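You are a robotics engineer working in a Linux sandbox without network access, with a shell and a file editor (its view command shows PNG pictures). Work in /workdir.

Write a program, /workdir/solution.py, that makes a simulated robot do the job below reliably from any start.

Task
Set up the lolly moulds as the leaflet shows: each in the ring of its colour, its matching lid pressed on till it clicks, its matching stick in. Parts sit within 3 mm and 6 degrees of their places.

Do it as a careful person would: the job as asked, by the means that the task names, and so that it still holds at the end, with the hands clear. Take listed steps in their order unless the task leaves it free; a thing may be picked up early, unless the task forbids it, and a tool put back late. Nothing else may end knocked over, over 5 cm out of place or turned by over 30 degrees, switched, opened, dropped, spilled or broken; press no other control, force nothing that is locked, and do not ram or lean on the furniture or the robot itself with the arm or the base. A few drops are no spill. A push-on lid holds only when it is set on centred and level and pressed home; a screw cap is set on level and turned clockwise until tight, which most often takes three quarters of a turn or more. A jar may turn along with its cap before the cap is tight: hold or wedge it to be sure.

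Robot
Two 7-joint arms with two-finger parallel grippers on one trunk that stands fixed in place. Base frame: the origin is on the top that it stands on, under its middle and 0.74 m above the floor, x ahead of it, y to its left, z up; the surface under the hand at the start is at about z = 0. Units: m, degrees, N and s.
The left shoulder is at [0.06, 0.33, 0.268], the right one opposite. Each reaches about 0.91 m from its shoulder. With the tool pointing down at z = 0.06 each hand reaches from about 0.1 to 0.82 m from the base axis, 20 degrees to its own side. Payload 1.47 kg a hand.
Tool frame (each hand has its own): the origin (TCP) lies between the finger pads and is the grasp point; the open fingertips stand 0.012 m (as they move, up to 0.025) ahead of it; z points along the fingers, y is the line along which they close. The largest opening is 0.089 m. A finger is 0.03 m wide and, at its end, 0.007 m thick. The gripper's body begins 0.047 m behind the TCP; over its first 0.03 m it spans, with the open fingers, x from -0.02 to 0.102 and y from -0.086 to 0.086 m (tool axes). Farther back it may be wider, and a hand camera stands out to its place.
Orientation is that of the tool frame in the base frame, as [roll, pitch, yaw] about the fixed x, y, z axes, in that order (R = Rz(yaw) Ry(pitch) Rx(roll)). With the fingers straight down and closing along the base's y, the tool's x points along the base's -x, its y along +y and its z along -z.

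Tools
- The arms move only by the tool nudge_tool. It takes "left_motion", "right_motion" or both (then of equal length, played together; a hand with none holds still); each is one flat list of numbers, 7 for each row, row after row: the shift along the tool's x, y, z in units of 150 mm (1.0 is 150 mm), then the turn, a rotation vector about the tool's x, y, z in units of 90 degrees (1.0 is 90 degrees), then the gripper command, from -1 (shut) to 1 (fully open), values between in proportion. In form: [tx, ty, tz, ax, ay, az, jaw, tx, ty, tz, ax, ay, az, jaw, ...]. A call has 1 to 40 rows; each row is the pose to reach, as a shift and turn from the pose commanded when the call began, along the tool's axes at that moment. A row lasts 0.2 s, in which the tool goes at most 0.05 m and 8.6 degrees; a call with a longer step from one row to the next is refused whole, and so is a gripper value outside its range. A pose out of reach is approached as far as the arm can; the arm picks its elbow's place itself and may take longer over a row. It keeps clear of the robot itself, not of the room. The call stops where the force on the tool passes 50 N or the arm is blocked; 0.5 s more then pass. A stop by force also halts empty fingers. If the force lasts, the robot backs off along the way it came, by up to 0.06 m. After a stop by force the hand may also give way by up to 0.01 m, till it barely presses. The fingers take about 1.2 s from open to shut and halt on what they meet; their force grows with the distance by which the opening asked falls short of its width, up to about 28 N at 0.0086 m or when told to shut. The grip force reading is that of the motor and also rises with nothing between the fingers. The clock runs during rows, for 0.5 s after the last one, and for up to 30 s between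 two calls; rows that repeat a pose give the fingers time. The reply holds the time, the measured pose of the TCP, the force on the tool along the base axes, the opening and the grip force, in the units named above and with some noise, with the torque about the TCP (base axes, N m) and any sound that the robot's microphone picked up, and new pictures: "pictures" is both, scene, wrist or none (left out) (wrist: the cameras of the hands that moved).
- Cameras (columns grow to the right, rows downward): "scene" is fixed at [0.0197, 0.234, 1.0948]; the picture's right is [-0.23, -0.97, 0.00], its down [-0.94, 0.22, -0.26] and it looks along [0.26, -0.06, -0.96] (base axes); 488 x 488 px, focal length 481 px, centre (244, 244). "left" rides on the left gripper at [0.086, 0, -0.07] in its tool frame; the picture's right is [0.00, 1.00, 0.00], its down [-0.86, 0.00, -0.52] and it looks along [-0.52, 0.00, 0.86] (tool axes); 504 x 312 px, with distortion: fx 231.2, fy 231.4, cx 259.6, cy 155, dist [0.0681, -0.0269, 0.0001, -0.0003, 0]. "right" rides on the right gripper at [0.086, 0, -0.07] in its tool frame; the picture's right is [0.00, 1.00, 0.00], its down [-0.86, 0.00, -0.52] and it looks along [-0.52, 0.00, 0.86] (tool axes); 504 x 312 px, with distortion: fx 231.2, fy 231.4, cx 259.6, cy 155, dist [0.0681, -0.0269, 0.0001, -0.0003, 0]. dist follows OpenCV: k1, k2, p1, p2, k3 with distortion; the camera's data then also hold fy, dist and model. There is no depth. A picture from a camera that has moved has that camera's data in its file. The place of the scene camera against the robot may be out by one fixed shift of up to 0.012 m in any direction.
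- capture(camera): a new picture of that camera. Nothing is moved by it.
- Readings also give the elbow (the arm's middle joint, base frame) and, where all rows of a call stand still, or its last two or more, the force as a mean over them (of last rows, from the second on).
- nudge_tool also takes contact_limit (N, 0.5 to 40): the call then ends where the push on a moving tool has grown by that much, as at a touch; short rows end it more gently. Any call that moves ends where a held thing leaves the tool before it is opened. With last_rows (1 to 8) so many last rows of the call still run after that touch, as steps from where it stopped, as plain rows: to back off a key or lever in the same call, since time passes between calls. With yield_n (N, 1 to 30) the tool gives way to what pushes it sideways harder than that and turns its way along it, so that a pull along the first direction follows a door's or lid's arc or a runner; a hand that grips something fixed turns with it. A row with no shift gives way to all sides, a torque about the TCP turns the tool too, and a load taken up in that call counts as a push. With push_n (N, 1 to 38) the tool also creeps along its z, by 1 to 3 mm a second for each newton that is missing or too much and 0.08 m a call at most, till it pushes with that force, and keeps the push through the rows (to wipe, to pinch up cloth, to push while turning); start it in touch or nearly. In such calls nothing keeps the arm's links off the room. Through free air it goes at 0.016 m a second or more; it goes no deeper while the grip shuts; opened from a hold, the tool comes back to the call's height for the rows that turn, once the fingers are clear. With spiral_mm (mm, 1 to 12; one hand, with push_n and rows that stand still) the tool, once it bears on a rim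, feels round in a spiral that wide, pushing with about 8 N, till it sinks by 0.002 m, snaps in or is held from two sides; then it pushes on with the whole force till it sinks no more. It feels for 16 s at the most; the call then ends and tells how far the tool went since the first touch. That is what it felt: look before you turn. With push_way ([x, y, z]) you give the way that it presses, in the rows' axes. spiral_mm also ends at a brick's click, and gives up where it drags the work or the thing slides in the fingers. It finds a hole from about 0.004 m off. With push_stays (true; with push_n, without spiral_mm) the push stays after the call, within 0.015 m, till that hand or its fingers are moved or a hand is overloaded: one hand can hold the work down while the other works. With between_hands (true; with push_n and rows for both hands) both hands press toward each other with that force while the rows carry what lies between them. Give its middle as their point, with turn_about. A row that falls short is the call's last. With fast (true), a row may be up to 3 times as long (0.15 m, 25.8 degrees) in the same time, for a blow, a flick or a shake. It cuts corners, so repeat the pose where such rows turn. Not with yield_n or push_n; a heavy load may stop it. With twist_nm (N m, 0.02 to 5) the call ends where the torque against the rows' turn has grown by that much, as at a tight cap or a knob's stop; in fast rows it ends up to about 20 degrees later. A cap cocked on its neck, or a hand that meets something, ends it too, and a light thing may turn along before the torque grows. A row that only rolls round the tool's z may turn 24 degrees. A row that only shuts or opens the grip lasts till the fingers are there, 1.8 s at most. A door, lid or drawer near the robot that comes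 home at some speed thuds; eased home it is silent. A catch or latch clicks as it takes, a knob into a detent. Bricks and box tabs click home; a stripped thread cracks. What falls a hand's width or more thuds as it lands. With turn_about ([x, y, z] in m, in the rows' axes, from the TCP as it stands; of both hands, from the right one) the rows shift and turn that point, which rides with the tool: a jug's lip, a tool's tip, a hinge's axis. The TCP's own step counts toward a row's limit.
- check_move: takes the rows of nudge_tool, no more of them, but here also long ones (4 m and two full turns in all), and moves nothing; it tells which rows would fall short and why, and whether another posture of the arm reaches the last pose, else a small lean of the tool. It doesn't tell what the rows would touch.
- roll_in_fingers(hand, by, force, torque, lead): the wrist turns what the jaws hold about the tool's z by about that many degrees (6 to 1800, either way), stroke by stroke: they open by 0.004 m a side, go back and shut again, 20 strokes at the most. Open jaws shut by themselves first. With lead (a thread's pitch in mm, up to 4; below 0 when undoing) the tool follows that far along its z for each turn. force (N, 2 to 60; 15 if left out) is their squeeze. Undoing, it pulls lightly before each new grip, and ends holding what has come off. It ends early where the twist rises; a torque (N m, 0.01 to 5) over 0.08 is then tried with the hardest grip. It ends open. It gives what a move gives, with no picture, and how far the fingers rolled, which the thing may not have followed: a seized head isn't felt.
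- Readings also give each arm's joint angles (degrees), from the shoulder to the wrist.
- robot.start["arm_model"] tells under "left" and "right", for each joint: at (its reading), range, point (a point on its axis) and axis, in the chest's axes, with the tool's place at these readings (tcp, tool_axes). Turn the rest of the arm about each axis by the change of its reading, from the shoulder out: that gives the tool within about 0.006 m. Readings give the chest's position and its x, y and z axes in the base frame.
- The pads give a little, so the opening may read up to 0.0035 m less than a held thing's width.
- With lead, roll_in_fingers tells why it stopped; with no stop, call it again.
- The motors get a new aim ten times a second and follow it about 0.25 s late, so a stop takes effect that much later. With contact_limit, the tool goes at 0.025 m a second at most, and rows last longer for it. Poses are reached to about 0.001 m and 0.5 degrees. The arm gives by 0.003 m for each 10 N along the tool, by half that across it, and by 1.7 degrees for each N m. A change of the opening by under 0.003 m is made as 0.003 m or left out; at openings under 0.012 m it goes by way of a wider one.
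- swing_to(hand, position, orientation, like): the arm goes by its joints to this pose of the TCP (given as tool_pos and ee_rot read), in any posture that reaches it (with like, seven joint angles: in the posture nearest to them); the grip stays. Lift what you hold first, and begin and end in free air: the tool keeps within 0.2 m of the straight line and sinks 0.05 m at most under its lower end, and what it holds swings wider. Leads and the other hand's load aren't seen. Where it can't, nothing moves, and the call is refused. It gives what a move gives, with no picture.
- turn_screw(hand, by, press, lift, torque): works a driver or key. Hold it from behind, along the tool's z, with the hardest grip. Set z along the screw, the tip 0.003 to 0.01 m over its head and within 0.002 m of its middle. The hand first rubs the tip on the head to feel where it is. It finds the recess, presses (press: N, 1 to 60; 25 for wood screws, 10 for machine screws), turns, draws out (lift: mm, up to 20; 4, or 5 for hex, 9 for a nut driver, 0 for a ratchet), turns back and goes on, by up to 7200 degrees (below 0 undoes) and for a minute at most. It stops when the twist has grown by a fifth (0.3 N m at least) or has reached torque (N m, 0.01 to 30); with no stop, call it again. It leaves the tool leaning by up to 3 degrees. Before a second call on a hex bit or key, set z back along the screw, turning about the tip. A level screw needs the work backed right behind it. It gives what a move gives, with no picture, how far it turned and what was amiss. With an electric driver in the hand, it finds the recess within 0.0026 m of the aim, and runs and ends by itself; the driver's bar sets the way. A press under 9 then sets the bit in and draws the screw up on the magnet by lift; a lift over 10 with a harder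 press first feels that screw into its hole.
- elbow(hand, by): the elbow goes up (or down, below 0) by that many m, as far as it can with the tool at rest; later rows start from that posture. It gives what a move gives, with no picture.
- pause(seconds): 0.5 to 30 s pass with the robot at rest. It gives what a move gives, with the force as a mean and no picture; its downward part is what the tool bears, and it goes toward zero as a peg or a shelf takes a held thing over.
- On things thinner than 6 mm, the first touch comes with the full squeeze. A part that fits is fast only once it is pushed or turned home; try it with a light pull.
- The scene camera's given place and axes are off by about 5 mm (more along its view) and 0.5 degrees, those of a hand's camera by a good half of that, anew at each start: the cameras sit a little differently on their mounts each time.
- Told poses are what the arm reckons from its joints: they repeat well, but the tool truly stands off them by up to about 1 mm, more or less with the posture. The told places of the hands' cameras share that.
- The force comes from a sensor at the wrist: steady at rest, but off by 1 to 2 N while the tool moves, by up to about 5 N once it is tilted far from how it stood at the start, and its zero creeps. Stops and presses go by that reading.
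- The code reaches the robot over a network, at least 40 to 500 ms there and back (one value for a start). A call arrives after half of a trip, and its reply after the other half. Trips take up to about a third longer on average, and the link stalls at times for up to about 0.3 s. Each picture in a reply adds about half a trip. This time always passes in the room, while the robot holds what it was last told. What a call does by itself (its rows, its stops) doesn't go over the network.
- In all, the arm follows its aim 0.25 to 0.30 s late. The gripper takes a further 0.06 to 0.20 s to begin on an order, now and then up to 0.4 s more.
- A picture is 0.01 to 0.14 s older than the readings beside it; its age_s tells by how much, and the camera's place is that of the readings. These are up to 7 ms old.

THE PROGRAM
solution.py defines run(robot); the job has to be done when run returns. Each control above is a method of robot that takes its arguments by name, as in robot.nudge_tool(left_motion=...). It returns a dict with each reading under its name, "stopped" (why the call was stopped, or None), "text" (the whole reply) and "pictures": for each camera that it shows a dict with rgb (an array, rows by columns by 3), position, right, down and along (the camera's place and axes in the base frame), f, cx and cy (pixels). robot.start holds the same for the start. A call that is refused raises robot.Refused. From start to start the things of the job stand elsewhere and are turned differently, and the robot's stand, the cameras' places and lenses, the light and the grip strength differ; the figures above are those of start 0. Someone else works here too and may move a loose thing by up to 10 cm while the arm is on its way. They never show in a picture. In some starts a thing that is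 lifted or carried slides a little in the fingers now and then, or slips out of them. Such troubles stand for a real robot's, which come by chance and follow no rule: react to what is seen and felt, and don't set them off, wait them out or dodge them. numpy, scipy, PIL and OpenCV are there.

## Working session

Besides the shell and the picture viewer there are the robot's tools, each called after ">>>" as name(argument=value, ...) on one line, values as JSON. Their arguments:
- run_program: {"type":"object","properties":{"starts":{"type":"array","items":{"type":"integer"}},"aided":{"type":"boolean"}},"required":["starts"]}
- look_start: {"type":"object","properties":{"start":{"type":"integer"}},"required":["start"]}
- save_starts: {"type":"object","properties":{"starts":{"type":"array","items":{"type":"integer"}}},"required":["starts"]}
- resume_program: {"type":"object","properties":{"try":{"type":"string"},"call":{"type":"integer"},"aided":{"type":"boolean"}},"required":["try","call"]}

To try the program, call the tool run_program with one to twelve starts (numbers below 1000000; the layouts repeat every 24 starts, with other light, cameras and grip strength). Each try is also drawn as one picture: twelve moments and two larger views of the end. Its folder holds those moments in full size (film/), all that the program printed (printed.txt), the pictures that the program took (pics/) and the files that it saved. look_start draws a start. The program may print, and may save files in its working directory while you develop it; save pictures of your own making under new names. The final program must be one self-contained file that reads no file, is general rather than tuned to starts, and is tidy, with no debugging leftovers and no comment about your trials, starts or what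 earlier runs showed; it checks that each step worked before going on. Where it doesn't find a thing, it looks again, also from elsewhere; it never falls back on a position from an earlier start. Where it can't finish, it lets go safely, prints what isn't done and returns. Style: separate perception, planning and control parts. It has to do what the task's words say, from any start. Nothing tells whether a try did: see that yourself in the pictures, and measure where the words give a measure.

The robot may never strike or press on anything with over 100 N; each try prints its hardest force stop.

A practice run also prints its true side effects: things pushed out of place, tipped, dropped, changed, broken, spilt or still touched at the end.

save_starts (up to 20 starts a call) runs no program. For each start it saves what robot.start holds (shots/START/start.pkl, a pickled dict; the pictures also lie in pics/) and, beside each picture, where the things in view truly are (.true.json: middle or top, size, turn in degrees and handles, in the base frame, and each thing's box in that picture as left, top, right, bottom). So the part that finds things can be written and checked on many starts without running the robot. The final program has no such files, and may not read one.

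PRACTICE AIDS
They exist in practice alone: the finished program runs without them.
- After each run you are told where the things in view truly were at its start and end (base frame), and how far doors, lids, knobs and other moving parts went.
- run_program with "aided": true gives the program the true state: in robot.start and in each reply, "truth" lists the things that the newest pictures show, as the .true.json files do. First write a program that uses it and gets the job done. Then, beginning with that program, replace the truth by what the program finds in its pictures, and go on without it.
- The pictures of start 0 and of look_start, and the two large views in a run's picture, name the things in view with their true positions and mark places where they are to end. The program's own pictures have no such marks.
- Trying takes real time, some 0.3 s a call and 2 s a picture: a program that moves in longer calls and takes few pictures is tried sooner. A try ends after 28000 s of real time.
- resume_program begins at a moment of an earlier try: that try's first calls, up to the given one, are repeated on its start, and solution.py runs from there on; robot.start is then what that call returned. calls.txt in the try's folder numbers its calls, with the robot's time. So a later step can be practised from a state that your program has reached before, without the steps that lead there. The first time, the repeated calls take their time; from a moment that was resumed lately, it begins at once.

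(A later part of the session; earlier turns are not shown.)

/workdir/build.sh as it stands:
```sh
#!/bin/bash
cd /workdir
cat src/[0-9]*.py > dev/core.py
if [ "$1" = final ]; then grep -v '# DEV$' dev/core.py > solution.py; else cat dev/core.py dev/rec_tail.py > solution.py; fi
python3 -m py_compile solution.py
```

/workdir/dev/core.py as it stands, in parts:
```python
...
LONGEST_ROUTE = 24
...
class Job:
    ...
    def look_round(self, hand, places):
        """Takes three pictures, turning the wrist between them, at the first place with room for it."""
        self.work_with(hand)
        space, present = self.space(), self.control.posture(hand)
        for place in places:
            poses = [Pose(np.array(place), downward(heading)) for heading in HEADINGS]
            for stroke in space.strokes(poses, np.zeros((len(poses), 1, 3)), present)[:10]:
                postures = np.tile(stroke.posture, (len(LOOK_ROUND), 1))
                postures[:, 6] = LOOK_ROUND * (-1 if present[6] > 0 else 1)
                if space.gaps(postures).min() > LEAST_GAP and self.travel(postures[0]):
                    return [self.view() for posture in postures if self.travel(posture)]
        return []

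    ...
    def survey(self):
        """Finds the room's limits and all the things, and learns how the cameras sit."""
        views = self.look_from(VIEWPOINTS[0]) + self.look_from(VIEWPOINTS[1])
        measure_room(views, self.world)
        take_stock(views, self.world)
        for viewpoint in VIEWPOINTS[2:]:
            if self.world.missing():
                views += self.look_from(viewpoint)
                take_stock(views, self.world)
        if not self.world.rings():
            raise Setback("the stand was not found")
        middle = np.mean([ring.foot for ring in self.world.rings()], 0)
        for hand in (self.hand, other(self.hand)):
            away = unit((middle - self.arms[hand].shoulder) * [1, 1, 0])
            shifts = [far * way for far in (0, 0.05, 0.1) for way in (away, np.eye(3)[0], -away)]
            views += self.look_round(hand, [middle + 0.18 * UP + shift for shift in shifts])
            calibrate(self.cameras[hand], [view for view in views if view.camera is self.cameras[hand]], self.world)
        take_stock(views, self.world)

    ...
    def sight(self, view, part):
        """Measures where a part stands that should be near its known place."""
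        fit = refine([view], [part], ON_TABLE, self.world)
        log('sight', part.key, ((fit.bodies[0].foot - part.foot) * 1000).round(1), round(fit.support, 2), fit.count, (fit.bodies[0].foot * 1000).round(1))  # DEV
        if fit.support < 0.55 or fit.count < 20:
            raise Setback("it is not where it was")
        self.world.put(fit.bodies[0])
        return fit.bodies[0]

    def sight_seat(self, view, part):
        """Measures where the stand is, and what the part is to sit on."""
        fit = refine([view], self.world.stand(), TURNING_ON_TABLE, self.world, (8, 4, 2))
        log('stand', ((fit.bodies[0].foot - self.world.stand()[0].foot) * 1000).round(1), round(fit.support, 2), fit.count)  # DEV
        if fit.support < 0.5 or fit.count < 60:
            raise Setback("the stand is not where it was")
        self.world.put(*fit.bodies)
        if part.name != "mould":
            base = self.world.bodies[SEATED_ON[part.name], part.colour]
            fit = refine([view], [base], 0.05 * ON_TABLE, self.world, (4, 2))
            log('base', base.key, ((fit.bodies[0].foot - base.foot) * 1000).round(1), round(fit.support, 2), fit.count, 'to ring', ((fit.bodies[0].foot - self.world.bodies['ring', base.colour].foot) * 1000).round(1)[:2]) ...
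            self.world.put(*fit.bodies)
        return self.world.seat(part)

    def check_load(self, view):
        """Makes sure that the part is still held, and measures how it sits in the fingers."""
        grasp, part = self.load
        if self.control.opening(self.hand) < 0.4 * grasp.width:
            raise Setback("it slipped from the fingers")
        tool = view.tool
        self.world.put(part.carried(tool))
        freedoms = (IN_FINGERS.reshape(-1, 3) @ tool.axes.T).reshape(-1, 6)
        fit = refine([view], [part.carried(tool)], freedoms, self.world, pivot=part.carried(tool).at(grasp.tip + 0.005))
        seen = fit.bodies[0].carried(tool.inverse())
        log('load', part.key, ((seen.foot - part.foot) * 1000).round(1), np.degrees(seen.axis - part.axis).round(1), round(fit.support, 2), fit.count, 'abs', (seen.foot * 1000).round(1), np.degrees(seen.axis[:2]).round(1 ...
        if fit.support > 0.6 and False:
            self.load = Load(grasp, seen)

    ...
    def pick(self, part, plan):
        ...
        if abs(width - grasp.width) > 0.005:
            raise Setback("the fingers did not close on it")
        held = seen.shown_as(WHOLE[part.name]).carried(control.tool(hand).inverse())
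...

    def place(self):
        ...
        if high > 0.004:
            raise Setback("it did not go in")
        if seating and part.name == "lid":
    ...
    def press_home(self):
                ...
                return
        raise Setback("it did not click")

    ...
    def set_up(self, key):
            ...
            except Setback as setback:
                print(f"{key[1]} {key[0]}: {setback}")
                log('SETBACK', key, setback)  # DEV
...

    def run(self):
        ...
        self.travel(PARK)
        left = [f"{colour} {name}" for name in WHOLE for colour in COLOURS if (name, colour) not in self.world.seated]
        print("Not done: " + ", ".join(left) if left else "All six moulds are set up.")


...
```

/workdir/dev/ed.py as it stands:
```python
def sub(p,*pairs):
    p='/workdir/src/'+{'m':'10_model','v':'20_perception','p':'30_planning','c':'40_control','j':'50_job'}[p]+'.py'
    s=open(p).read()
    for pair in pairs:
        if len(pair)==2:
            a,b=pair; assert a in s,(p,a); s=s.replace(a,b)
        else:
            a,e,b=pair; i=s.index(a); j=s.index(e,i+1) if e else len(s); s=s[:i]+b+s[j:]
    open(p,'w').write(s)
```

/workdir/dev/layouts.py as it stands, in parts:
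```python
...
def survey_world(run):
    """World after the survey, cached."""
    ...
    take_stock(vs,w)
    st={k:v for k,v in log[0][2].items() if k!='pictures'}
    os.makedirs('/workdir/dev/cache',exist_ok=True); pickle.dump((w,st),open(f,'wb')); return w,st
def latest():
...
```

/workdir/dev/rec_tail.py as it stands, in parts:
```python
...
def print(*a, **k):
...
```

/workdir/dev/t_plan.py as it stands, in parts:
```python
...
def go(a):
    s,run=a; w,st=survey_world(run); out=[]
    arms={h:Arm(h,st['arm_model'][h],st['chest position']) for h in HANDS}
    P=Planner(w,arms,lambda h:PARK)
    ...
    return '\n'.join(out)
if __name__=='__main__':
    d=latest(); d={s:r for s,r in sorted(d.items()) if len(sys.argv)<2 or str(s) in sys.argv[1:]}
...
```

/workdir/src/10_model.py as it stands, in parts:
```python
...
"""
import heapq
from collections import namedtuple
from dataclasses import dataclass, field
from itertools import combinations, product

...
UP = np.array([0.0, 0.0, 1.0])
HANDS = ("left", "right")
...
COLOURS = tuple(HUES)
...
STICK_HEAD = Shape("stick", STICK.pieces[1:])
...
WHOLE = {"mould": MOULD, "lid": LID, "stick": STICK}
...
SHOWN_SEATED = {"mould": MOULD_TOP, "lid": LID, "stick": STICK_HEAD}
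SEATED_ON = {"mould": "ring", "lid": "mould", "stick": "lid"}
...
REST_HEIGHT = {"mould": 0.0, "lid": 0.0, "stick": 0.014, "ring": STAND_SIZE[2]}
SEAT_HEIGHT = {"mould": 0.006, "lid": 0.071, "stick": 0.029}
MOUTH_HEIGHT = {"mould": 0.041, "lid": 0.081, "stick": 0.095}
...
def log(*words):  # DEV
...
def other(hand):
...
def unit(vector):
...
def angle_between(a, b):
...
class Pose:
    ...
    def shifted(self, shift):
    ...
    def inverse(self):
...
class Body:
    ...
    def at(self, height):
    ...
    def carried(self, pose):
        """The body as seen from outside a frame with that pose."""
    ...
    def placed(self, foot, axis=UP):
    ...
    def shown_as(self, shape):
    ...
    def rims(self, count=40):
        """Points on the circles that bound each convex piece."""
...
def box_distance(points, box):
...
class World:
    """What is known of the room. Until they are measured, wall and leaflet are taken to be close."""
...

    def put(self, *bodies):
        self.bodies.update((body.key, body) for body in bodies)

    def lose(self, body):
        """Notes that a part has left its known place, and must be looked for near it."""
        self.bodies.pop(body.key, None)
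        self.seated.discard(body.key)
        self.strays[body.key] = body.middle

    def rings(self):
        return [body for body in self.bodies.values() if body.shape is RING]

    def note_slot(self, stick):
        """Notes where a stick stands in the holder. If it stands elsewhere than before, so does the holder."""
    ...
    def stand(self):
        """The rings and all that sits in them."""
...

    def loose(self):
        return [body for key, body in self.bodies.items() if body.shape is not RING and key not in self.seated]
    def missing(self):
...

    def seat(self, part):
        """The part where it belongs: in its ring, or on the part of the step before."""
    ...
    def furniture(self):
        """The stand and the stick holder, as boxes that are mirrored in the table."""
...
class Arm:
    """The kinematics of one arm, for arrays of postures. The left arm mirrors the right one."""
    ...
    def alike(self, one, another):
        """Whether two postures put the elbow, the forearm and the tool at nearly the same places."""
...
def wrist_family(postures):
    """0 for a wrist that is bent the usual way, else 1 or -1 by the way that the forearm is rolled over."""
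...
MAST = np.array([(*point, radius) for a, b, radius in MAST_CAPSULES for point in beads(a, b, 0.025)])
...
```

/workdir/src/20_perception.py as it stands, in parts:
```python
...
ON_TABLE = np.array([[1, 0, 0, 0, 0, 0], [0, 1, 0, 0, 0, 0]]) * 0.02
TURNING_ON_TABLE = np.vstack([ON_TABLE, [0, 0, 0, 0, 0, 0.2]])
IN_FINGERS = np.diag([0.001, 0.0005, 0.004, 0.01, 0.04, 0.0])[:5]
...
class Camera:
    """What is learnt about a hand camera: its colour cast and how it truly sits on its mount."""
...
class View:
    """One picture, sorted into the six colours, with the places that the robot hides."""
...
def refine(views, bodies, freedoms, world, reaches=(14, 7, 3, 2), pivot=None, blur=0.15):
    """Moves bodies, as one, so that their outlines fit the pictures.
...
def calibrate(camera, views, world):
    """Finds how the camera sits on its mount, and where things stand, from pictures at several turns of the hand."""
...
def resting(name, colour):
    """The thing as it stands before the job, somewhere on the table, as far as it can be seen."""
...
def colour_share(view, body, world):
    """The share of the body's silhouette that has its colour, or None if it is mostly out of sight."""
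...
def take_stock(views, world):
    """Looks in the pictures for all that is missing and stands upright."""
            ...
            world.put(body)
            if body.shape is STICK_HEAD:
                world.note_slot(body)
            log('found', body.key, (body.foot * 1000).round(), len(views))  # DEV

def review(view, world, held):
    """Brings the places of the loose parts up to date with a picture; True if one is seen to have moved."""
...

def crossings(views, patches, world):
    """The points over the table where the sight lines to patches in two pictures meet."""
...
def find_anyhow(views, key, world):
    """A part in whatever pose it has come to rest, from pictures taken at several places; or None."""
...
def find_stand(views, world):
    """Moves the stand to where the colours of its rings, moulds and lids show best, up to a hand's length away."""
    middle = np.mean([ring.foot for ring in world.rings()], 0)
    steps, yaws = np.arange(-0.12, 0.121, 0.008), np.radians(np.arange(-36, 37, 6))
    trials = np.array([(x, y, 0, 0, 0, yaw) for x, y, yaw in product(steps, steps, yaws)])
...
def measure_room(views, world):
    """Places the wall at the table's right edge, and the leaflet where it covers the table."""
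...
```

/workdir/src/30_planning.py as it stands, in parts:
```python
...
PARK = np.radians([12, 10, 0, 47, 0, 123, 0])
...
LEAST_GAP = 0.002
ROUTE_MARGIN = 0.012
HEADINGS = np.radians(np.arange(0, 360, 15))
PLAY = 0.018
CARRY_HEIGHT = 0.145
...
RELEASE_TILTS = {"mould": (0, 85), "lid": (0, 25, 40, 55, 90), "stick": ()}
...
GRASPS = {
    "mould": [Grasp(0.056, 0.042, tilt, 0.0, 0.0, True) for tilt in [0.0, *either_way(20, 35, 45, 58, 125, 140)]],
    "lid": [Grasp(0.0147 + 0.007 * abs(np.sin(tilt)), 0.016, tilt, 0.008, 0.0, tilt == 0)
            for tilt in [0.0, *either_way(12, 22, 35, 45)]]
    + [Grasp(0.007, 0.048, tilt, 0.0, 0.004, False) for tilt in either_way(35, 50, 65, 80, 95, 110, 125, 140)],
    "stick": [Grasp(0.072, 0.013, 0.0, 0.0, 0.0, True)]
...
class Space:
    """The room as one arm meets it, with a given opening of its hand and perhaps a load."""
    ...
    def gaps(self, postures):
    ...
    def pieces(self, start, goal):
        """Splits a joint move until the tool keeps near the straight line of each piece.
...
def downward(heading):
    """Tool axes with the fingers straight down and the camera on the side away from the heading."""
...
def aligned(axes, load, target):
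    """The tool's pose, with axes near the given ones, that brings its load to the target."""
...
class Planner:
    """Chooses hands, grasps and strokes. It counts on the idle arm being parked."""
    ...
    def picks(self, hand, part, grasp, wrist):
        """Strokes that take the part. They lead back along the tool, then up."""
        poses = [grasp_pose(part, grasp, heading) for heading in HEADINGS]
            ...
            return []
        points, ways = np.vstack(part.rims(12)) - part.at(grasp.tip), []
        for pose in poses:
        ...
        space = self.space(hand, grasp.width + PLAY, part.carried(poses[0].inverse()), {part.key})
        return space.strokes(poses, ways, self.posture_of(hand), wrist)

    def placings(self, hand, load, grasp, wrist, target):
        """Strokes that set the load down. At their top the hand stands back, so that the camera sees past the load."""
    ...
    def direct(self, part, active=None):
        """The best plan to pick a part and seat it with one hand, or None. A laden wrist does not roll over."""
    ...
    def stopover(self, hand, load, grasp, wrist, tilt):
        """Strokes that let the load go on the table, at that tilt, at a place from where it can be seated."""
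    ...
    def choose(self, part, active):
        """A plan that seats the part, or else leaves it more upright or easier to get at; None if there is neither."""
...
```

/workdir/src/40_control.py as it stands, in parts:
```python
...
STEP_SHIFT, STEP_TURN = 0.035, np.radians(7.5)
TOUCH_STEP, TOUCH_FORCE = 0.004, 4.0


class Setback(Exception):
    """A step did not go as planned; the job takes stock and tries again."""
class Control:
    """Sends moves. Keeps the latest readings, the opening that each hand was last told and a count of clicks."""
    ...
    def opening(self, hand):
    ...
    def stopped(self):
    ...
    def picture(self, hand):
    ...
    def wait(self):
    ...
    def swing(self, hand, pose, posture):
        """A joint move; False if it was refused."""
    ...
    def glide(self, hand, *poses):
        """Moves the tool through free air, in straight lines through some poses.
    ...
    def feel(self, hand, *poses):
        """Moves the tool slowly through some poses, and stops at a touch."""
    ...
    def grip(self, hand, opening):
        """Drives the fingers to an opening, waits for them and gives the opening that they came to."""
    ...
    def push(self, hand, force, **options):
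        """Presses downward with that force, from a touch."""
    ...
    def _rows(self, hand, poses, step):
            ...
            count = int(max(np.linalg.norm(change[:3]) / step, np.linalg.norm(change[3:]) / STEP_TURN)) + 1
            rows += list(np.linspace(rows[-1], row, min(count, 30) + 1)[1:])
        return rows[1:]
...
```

```bash
cd /workdir && cat > src/45_motion.py <<'EOF'


# What a hand holds: the grasp, the part in the tool frame, and the stroke by which it was taken.
Load = namedtuple("Load", "grasp part origin")


class Motion:
    """Moves the working arm, and its load if it has one, along clear ways."""

    def __init__(self, control, arms, world):
        self.control, self.arms, self.world = control, arms, world
        self.hand = "right"
        self.load = None
        self.way_out = []

    def tool(self):
        return self.control.tool(self.hand)

    def posture(self):
        return self.control.posture(self.hand)

    def spheres(self, hand):
        return self.arms[hand].spheres(self.control.posture(hand), self.control.opening(hand))

    def space(self):
        """The room for the working arm as things stand."""
        part = self.load and self.load.part
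        return Space(self.world, self.arms[self.hand], self.spheres(other(self.hand)),
                     self.control.opening(self.hand), part, {part and part.key}, ROUTE_MARGIN)

    def holds(self):
        """Whether the fingers are still kept apart by the load."""
        return self.control.opening(self.hand) > 0.4 * self.load.grasp.width

    def travel(self, goal):
        """Takes the arm to a posture; False if there is no way."""
        arm, space, route = self.arms[self.hand], self.space(), []
        for _ in range(LONGEST_ROUTE):
            present = self.posture()
            if arm.alike(present, goal):
                return True
            route = route or space.route(present, goal)
            if route is None:
                log('no route', self.hand, np.degrees(present).round(), np.degrees(goal).round(), space.gaps(np.array([present, goal])).round(3))  # DEV
                return False
            posture, *route = space.pieces(present, route[0]) + route[1:]
            if not (self.control.swing(self.hand, arm.tool(posture), posture) and arm.alike(self.posture(), posture)):
                print('swing failed', self.hand, np.degrees(present).round(), np.degrees(posture).round(), np.degrees(self.posture()).round())  # DEV
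                return False
            if np.abs(self.posture() - posture).max() > np.radians(10):
                route = []
        return False

    def reach(self, strokes):
        """Goes to the top of the best stroke that there is a way to."""
        for stroke in strokes[:30:5]:
            if self.travel(stroke.posture):
                log('stroke', self.hand, round(stroke.cost, 2), np.degrees(stroke.posture).round())  # DEV
                return stroke
        raise Setback("there was no clear way for the arm")

    def work_with(self, hand):
        """Parks the other arm and makes this one the working one."""
        self.hand = other(hand)
        self.travel(PARK)
        self.hand = hand

    def hover(self, stroke, work):
        """Goes down a stroke until the tool stands just short of the work pose."""
        self.way_out = [work.shifted(shift) for shift in stroke.way]
        self.control.glide(self.hand, *self.way_out[-2::-1])

    def touch(self, stroke, work, beyond=0.0):
        """Feels its way from there to the work pose, or beyond it; gives how far short of it the tool stopped."""
        back = unit(stroke.way[0])
        self.way_out = [work.shifted(shift) for shift in stroke.way]
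        self.control.feel(self.hand, self.way_out[0].shifted(-0.003 * back), work.shifted(-beyond * back))
        return (self.tool().position - work.position) @ back

    def leave(self):
        """Goes back to the top of the stroke that the tool is in, if it is in one."""
        height = self.tool().position[2]
        poses, self.way_out = [pose for pose in self.way_out[1:] if pose.position[2] > height + 0.002], []
        if poses:
            self.control.glide(self.hand, *poses)

    def release(self):
        """Opens the fingers, and gives the part where it was let go."""
        part = self.load.part.carried(self.tool())
        self.control.grip(self.hand, self.load.grasp.width + PLAY - 0.003)
        self.load = None
        return part
EOF
cat > src/50_job.py <<'EOF'


# ======================================================================================
# The job: what to look at, and what to do in which order
# ======================================================================================

LOOK_ROUND = np.radians([-120, 0, 120])
VIEWPOINTS = (("right", 0.34, -0.2), ("left", 0.34, 0.22), ("right", 0.32, -0.44), ("left", 0.32, 0.44),
              ("right", 0.34, 0.0), ("right", 0.26, -0.6))
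PRESS_FORCES = (26, 38)
# How far above its seat a part may come to a stop and still be in it, for it may have slid down in the fingers.
SEATED_WITHIN = {"mould": 0.015, "lid": 0.007, "stick": 0.015}
ATTEMPTS = 6
PASSES = 3


class Lookout:
    """Takes pictures with the hand cameras, and keeps what is known of the world up to date."""

    def __init__(self, motion, first_pictures):
        self.motion, self.world = motion, motion.world
        self.cameras = {hand: Camera(first_pictures[hand]) for hand in HANDS}

    def view(self):
        motion, hand = self.motion, self.motion.hand
        own = motion.spheres(hand)[:np.sum(motion.arms[hand].links < 5)]
        return View(motion.control.picture(hand), self.cameras[hand], motion.tool(), motion.control.opening(hand),
                    np.vstack([own, motion.spheres(other(hand)), MAST]))

    def look(self):
        """Takes a picture, and makes sure that the load is held and that no other part has moved."""
        view, load = self.view(), self.motion.load
        if load:
            if not self.motion.holds():
                raise Setback("it slipped from the fingers")
            self.motion.load = load._replace(part=fit_held(view, load.part, load.grasp.tip, self.world))
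        if review(view, self.world, load and load.part.key):
            raise Setback("something has been moved")
        return view

    def look_round(self, hand, places):
        """Takes three pictures, turning the wrist between them, at the first place with room for it."""
        motion = self.motion
        if not motion.load:
            motion.work_with(hand)
        space, present = motion.space(), motion.posture()
        for place in places:
            poses = [Pose(np.array(place), downward(heading)) for heading in HEADINGS]
            for stroke in space.strokes(poses, np.zeros((len(poses), 1, 3)), present)[:10]:
                postures = np.tile(stroke.posture, (len(LOOK_ROUND), 1))
                postures[:, 6] = LOOK_ROUND * (-1 if present[6] > 0 else 1)
                if space.gaps(postures).min() > LEAST_GAP and motion.travel(postures[0]):
                    return [self.view() for posture in postures if motion.travel(posture)]
        return []

    def look_from(self, viewpoint):
        hand, x, y = viewpoint
        return self.look_round(hand, [(x + ahead, y, 0.3) for ahead in (0, 0.04, 0.08)])

    def look_over(self, point, hand=None):
        """Pictures from close over a point on the table; unless a hand is named, with the one on that side."""
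        hand = hand or ("left" if point[1] > 0 else "right")
        away = unit((point - self.motion.arms[hand].shoulder) * [1, 1, 0])
        shifts = [far * way for far in (0, 0.05, 0.1, 0.15, 0.2) for way in (away, np.eye(3)[0], -away)]
        return self.look_round(hand, [np.append(point[:2], 0.22) + shift for shift in shifts[2:]])

    def survey(self):
        """Finds the room's limits and all the things, and learns how the cameras sit."""
        views = self.look_from(VIEWPOINTS[0]) + self.look_from(VIEWPOINTS[1])
        measure_room(views, self.world)
        take_stock(views, self.world)
        for viewpoint in VIEWPOINTS[2:]:
            if self.world.missing():
                views += self.look_from(viewpoint)
                take_stock(views, self.world)
        if not self.world.rings():
            raise Setback("the stand was not found")
        for hand in (self.motion.hand, other(self.motion.hand)):
            views += self.look_over(self.world.stand_middle(), hand)
            calibrate(self.cameras[hand], [view for view in views if view.camera is self.cameras[hand]], self.world)
        take_stock(views, self.world)

    def search(self, key):
        """Looks for a part in any pose: from over its last place, then from one viewpoint after another."""
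        last = self.world.strays.pop(key, None)
        views = [] if last is None else self.look_over(last)
        for viewpoint in (*VIEWPOINTS, None):
            if views and self.world.can_seat(key) and sits(views, self.world.seat(resting(*key)), self.world):
                return self.world.put_seated(resting(*key))
            if views and (part := find_anyhow(views, key, self.world)):
                return self.world.put(part)
            views += self.look_from(viewpoint) if viewpoint else []

    def sight(self, view, part):
        """Measures where a part is that should be near its known place."""
        fit = refine([view], [part], TURNING_ON_TABLE, self.world)
        log('sight', part.key, ((fit.bodies[0].foot - part.foot) * 1000).round(1), round(fit.support, 2), fit.count, (fit.bodies[0].foot * 1000).round(1))  # DEV
        if fit.support < 0.55 or fit.count < 20:
            self.world.lose(part)
            raise Setback("it is not where it was")
        self.world.put(*fit.bodies)
        return fit.bodies[0]

    def sight_seat(self, view, part):
        """Measures where the stand is, and what the part is to sit on."""
        world = self.world
        fit = refine([view], world.stand(), TURNING_ON_TABLE, world, (8, 4, 2))
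        log('stand', ((fit.bodies[0].foot - world.stand()[0].foot) * 1000).round(1), round(fit.support, 2), fit.count)  # DEV
        if fit.support < 0.5 or fit.count < 60:
            find_stand([view], world)
            raise Setback("the stand is not where it was")
        world.put(*fit.bodies)
        if part.name != "mould":
            base = world.bodies[SEATED_ON[part.name], part.colour]
            fit = refine([view], [base], 0.05 * ON_TABLE, world, (4, 2))
            log('base', base.key, ((fit.bodies[0].foot - base.foot) * 1000).round(1), round(fit.support, 2), fit.count, 'to ring', ((fit.bodies[0].foot - world.bodies['ring', base.colour].foot) * 1000).round(1)[:2])  # DEV
            world.put(*fit.bodies)
        return world.seat(part)

    def confirm(self, views, key):
        """Makes sure that a part is seen in its seat. A lid's click has already told that."""
        part = self.world.bodies[key]
        if not sits(views, part, self.world) and part.name != "lid":
            self.world.lose(part)
            raise Setback("it is not seen in its place")


class Job:
    def __init__(self, robot):
        start = robot.start
        arms = {hand: Arm(hand, start["arm_model"][hand], start["chest position"]) for hand in HANDS}
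        self.world = World()
        self.control = Control(robot)
        self.planner = Planner(self.world, arms, self.control.posture)
        self.motion = Motion(self.control, arms, self.world)
        self.lookout = Lookout(self.motion, start["pictures"])
        spheres = self.motion.spheres("right")
        self.world.wall = min(self.world.wall, (spheres[:, 1] - spheres[:, 3]).min() - 0.005)

    def pick(self, part, plan):
        """Takes a part, looking at it from above and again from just short of it."""
        motion, lookout, grasp = self.motion, self.lookout, plan.grasp
        motion.work_with(plan.hand)
        stroke = motion.reach(self.planner.picks(plan.hand, part, grasp, plan.wrist))
        held = part.shown_as(WHOLE[part.name]).carried(stroke.work.inverse())
        self.control.grip(plan.hand, grasp.width + PLAY)
        view = lookout.look()
        if colour_share(view, part, self.world) is not None:
            part = lookout.sight(view, part)
        motion.hover(stroke, aligned(stroke.work.axes, held, part))
        part = lookout.sight(lookout.look(), part)
        work = aligned(stroke.work.axes, held, part)
        short = motion.touch(stroke, work)
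        if short > 0.003 or abs(self.control.grip(plan.hand, 0.0) - grasp.width) > 0.005:
            self.world.lose(part)
            raise Setback("the fingers did not close on it")
        held = part.shown_as(held.shape).carried(motion.tool().inverse())
        log('held', self.control.opening(plan.hand), (held.foot * 1000).round(1), np.degrees(held.axis[:2]).round(1))  # DEV
        motion.load = Load(grasp, held.placed(held.foot * [1, 0, 1], unit(held.axis * [1, 0, 1])), stroke._replace(work=work))
        motion.leave()
        lookout.look()

    def seat(self):
        """Puts the load in its place, if this hand can do so with this grasp."""
        motion, lookout, (grasp, part, _) = self.motion, self.lookout, self.motion.load
        strokes = grasp.seats and self.planner.placings(motion.hand, part, grasp, wrist_family(motion.posture()),
                                                        self.world.seat(part))
        if not strokes:
            return
        stroke = motion.reach(strokes)
        target = lookout.sight_seat(lookout.look(), part)
        motion.hover(stroke, aligned(stroke.work.axes, motion.load.part, target))
        lookout.look()
        clicks, work = self.control.clicks, aligned(stroke.work.axes, motion.load.part, target)
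        short = motion.touch(stroke, work, 0.003)
        log('high', round(short * 1000, 1))  # DEV
        if part.name == "stick" and abs(short + SEAT_HEIGHT["stick"] - MOUTH_HEIGHT["stick"]) < 0.006:
            self.control.push(motion.hand, 8, spiral_mm=5)
            short = motion.tool().position[2] - work.position[2]
        if short > SEATED_WITHIN[part.name] or not motion.holds():
            raise Setback("it did not go in")
        if part.name == "lid":
            self.press_home(clicks)
        motion.release()
        self.world.put_seated(part)
        motion.leave()
        lookout.confirm([lookout.view()], part.key)

    def press_home(self, clicks_before):
        for force in PRESS_FORCES:
            self.control.push(self.motion.hand, force)
            if self.control.clicks > clicks_before:
                return
        raise Setback("it did not click")

    def set_down(self):
        """Leaves the load at a stopover on the table, to be taken afresh."""
        motion, (grasp, part, _) = self.motion, self.motion.load
        for tilt in np.radians(RELEASE_TILTS[part.name]):
            if strokes := self.planner.stopover(motion.hand, part, grasp, wrist_family(motion.posture()), tilt):
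                return self.lower(motion.reach(strokes))

    def put_back(self):
        self.lower(self.motion.reach([self.motion.load.origin]))

    def lower(self, stroke):
        """Goes gently down a stroke until the load rests, and lets go of it."""
        motion, part = self.motion, self.motion.load.part
        self.lookout.look()
        work = stroke.work.shifted(part.carried(stroke.work).foot - motion.load.part.carried(stroke.work).foot)
        gentle = stroke._replace(way=stroke.way[1:])
        motion.hover(gentle, work)
        if motion.touch(gentle, work, 0.005) > 0.012:
            raise Setback("something is in the way")
        self.world.lose(motion.release())
        motion.leave()

    def let_go(self):
        """The last resort: lowers the load where it is, until it rests on something."""
        motion, tool = self.motion, self.motion.tool()
        motion.way_out = [tool, tool]
        self.control.feel(motion.hand, tool.shifted(-(motion.load.part.carried(tool).lowest + 0.005) * UP))
        self.world.lose(motion.release())
        motion.leave()

    def attempt(self, key, step, *arguments):
        """Does a step. After a setback it notes a lost load, frees the fingers and draws the hand back."""
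        motion, control = self.motion, self.control
        try:
            step(*arguments)
        except Setback as setback:
            print(f"{key[1]} {key[0]}: {setback}")
            control.wait()
            if motion.load and not motion.holds():
                self.world.lose(motion.load.part.carried(motion.tool()))
                motion.load = None
            with suppress(Setback):
                if not motion.load and control.jaws[motion.hand] == 0:
                    control.grip(motion.hand, control.opening(motion.hand) + PLAY)
                motion.leave()

    def set_up(self, key):
        """Tries to get one part seated, and ends with the hand empty."""
        world = self.world
        for _ in range(ATTEMPTS):
            for stray in {*world.strays, key} - set(world.bodies):
                self.attempt(stray, self.lookout.search, stray)
            if key not in world.bodies or key in world.seated:
                return
            part = world.bodies[key]
            plan = self.planner.choose(part, self.motion.hand)
            log('==', key, (part.foot * 1000).round(), plan)  # DEV
            if plan is None:
                print(f"{key[1]} {key[0]}: out of reach for now")
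                return
            if not plan.grasp.seats or plan.grasp.tilt or plan.wrist: log('special', key, part.foot.round(3), plan.hand, plan.wrist, round(np.degrees(plan.grasp.tilt)), plan.grasp.seats)  # DEV
            self.attempt(key, self.pick, part, plan)
            for step in (self.seat, self.seat, self.seat, self.set_down, self.set_down, self.put_back, self.let_go):
                if self.motion.load:
                    self.attempt(key, step)

    def to_do(self, name):
        """The parts of one kind whose turn it is, from the working hand's side of the table to the other."""
        world, side = self.world, self.motion.arms[self.motion.hand].side
        keys = [(name, colour) for colour in COLOURS if (name, colour) not in world.seated and world.can_seat((name, colour))]
        return sorted(keys, key=lambda key: side * world.bodies[key].foot[1] if key in world.bodies else np.inf)

    def run(self):
        """Follows the leaflet's steps in their order, and has a last look at the result."""
        self.lookout.survey()
        for name in WHOLE:
            for _ in range(PASSES):
                for key in self.to_do(name):
                    self.set_up(key)
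        views = self.lookout.look_over(self.world.stand_middle(), self.motion.hand)
        for key in sorted(key for key in self.world.seated if key[0] == "stick"):
            self.attempt(key, self.lookout.confirm, views, key)
            self.set_up(key)

    def finish(self):
        with suppress(Setback):
            self.motion.travel(PARK)
        left = [f"{colour} {name}" for name in WHOLE for colour in COLOURS if (name, colour) not in self.world.seated]
        print("Not done: " + ", ".join(left) if left else "All six moulds are set up.")


def run(robot):
    job = Job(robot)
    try:
        job.run()
    except Setback as setback:
        print(f"Stopped: {setback}")
    job.finish()
EOF
cd dev && python3 - <<'EOF'
from ed import sub
sub('m',
("import heapq\nfrom collections import namedtuple\n","import heapq\nfrom collections import namedtuple\nfrom contextlib import suppress\n"),
("    def put(self, *bodies):","    def lose(",
'''    def put(self, *bodies):
        for body in bodies:
            self.bodies[body.key] = body
            self.strays.pop(body.key, None)
            if body.shape is STICK_HEAD and abs(body.foot[2] - REST_HEIGHT["stick"]) < 0.002:
                self._note_slot(body)

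    def put_seated(self, part):
        self.put(self.seat(part).shown_as(SHOWN_SEATED[part.name]))
        self.seated.add(part.key)

'''),
("    def note_slot(self, stick):","    def _note_slot(self, stick):"),
("    def loose(self):",'''    def stand_middle(self):
        return np.mean([ring.foot for ring in self.rings()], 0)

    def loose(self):'''),
("    def seat(self, part):",'''    def can_seat(self, key):
        """Whether the step before is done for that part."""
        name, colour = key
        return name == "mould" or (SEATED_ON[name], colour) in self.seated

    def seat(self, part):'''),
)
sub('v',
("""            if body.shape is STICK_HEAD:
                world.note_slot(body)
""",""),
("    middle = np.mean([ring.foot for ring in world.rings()], 0)\n","    middle = world.stand_middle()\n"),
("def crossings(",'''def sits(views, part, world):
    """Whether the pictures show a part at its seat."""
    part = part.shown_as(SHOWN_SEATED[part.name])
    fit = refine(views, [part], 0.1 * ON_TABLE, world, (5, 3, 2))
    log('placed', part.key, ((fit.bodies[0].foot - part.foot) * 1000).round(1), round(fit.support, 2), fit.count)  # DEV
    return fit.support > 0.55 and np.linalg.norm(fit.bodies[0].foot - part.foot) < 0.003


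def fit_held(view, part, grip_height, world):
    """How a part sits in the tool frame: as before, unless the picture clearly shows that it has slid."""
    tool, expected = view.tool, part.carried(view.tool)
    world.put(expected)
    freedoms = (IN_FINGERS.reshape(-1, 3) @ tool.axes.T).reshape(-1, 6)
    fit = refine([view], [expected], freedoms, world, pivot=expected.at(grip_height + 0.005), blur=0.7)
    seen = fit.bodies[0].carried(tool.inverse())
    slid = (np.abs(seen.foot - part.foot) > [0.002, 0.002, 0.003]).any() or angle_between(seen.axis, part.axis) > 0.04
    log('load', part.key, ((seen.foot - part.foot) * 1000).round(1), np.degrees(seen.axis - part.axis).round(1), round(fit.support, 2), fit.count, 'SLID' * slid)  # DEV
    return seen if slid and fit.support > 0.6 else part


def crossings('''))
sub('p',
('''        """Strokes that take the part. They lead back along the tool, then up."""''','''        """Strokes that take the part. They lead back along the tool, or straight out of a holder, and then up."""'''),
("        points, ways = np.vstack(part.rims(12))","        return space.strokes(poses, ways, self.posture_of(hand), wrist)\n\n    def placings",
'''        enclosed = any(box_distance(part.foot, box) < -0.005 for box in self.world.furniture())
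        points, ways = np.vstack(part.rims(12)) - part.at(grasp.tip), []
        for pose in poses:
            back = part.axis if enclosed else -pose.axes[:, 2]
            rise = max(0.01, CARRY_HEIGHT - min(part.lowest, part.foot[2]) - 0.075 * back[2])
            ways.append([min(0.06, (points @ back).max() + 0.01) * back, 0.075 * back, 0.075 * back + rise * UP])
        space = self.space(hand, grasp.width + PLAY, None if enclosed else part.carried(poses[0].inverse()), {part.key})
'''))
sub('c',
("TOUCH_STEP, TOUCH_FORCE = 0.004, 4.0\n","TOUCH_STEP, TOUCH_FORCE = 0.004, 4.0\nMOST_ROWS = 40\nLONGEST_ROUTE = 24\n"),
("min(count, 30) + 1","min(count, MOST_ROWS // len(poses)) + 1"))
EOF
cd /workdir && ./build.sh && cat > dev/t_choose.py <<'EOF'
from layouts import *
from multiprocessing import Pool
import time
def go(a):
    s,run=a; w,st=survey_world(run); out=[]
    arms={h:Arm(h,st['arm_model'][h],st['chest position']) for h in HANDS}
    P=Planner(w,arms,lambda h:PARK)
    out.append(f'{s} stand {w.stand_middle()[:2].round(2)} wall {w.wall:.2f} missing {w.missing()}')
    for name in WHOLE:
        for c in COLOURS:
            if (name,c) not in w.bodies: continue
            part=w.bodies[name,c]; t=time.time(); p=P.choose(part,'right'); t=time.time()-t
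            if p is None: out.append(f'   {name} {c} {part.foot[:2].round(2)} NONE {t:.0f}s')
            elif p.grasp!=GRASPS[name][0] or not P.direct(part) or p.cost>9: out.append(f'   {name} {c} {part.foot[:2].round(2)} {p.hand} w{p.wrist} tilt {np.degrees(p.grasp.tilt):.0f} tip {p.grasp.tip:.3f} cost {p.cost:.1f} direct {bool(P.direct(part))} {t:.0f}s')
            w.put_seated(part)
    return '\n'.join(out)
if __name__=='__main__':
    d=latest(); d={s:r for s,r in sorted(d.items()) if len(sys.argv)<2 or str(s) in sys.argv[1:]}
    with Pool(2) as p:
        for o in p.imap(go,d.items()): print(o,flush=True)
EOF
rm -f dev/cache/*; cd dev && time OMP_NUM_THREADS=1 python3 t_choose.py
```

```text
0 stand [0.26 0.19] wall -0.46 missing []
1 stand [ 0.18 -0.01] wall -0.65 missing []
2 stand [ 0.26 -0.  ] wall -0.66 missing []
   lid yellow [ 0.56 -0.03] left w0 tilt -12 tip 0.016 cost 1.8 direct False 7s
   lid blue [0.09 0.  ] right w0 tilt 35 tip 0.019 cost 5.4 direct False 6s
3 stand [0.26 0.09] wall -0.55 missing []
4 stand [ 0.19 -0.1 ] wall -0.76 missing []
5 stand [0.21 0.17] wall -0.50 missing []
6 stand [ 0.2  -0.02] wall -0.66 missing []
7 stand [0.26 0.19] wall -0.46 missing []
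8 stand [ 0.18 -0.03] wall -0.76 missing []
   lid purple [ 0.12 -0.21] right w1 tilt 0 tip 0.015 cost 9.3 direct True 1s
9 stand [ 0.19 -0.11] wall -0.85 missing []
10 stand [0.25 0.18] wall -0.46 missing []
11 stand [ 0.26 -0.09] wall -0.76 missing []
   lid yellow [ 0.14 -0.41] right w1 tilt 0 tip 0.015 cost 9.8 direct True 1s
12 stand [0.26 0.09] wall -0.56 missing []
13 stand [ 0.25 -0.04] wall -0.67 missing []
   mould purple [0.07 0.2 ] left w1 tilt 0 tip 0.056 cost 9.5 direct True 1s
real	3m18.541s
user	6m14.665s
sys	0m3.396s
```

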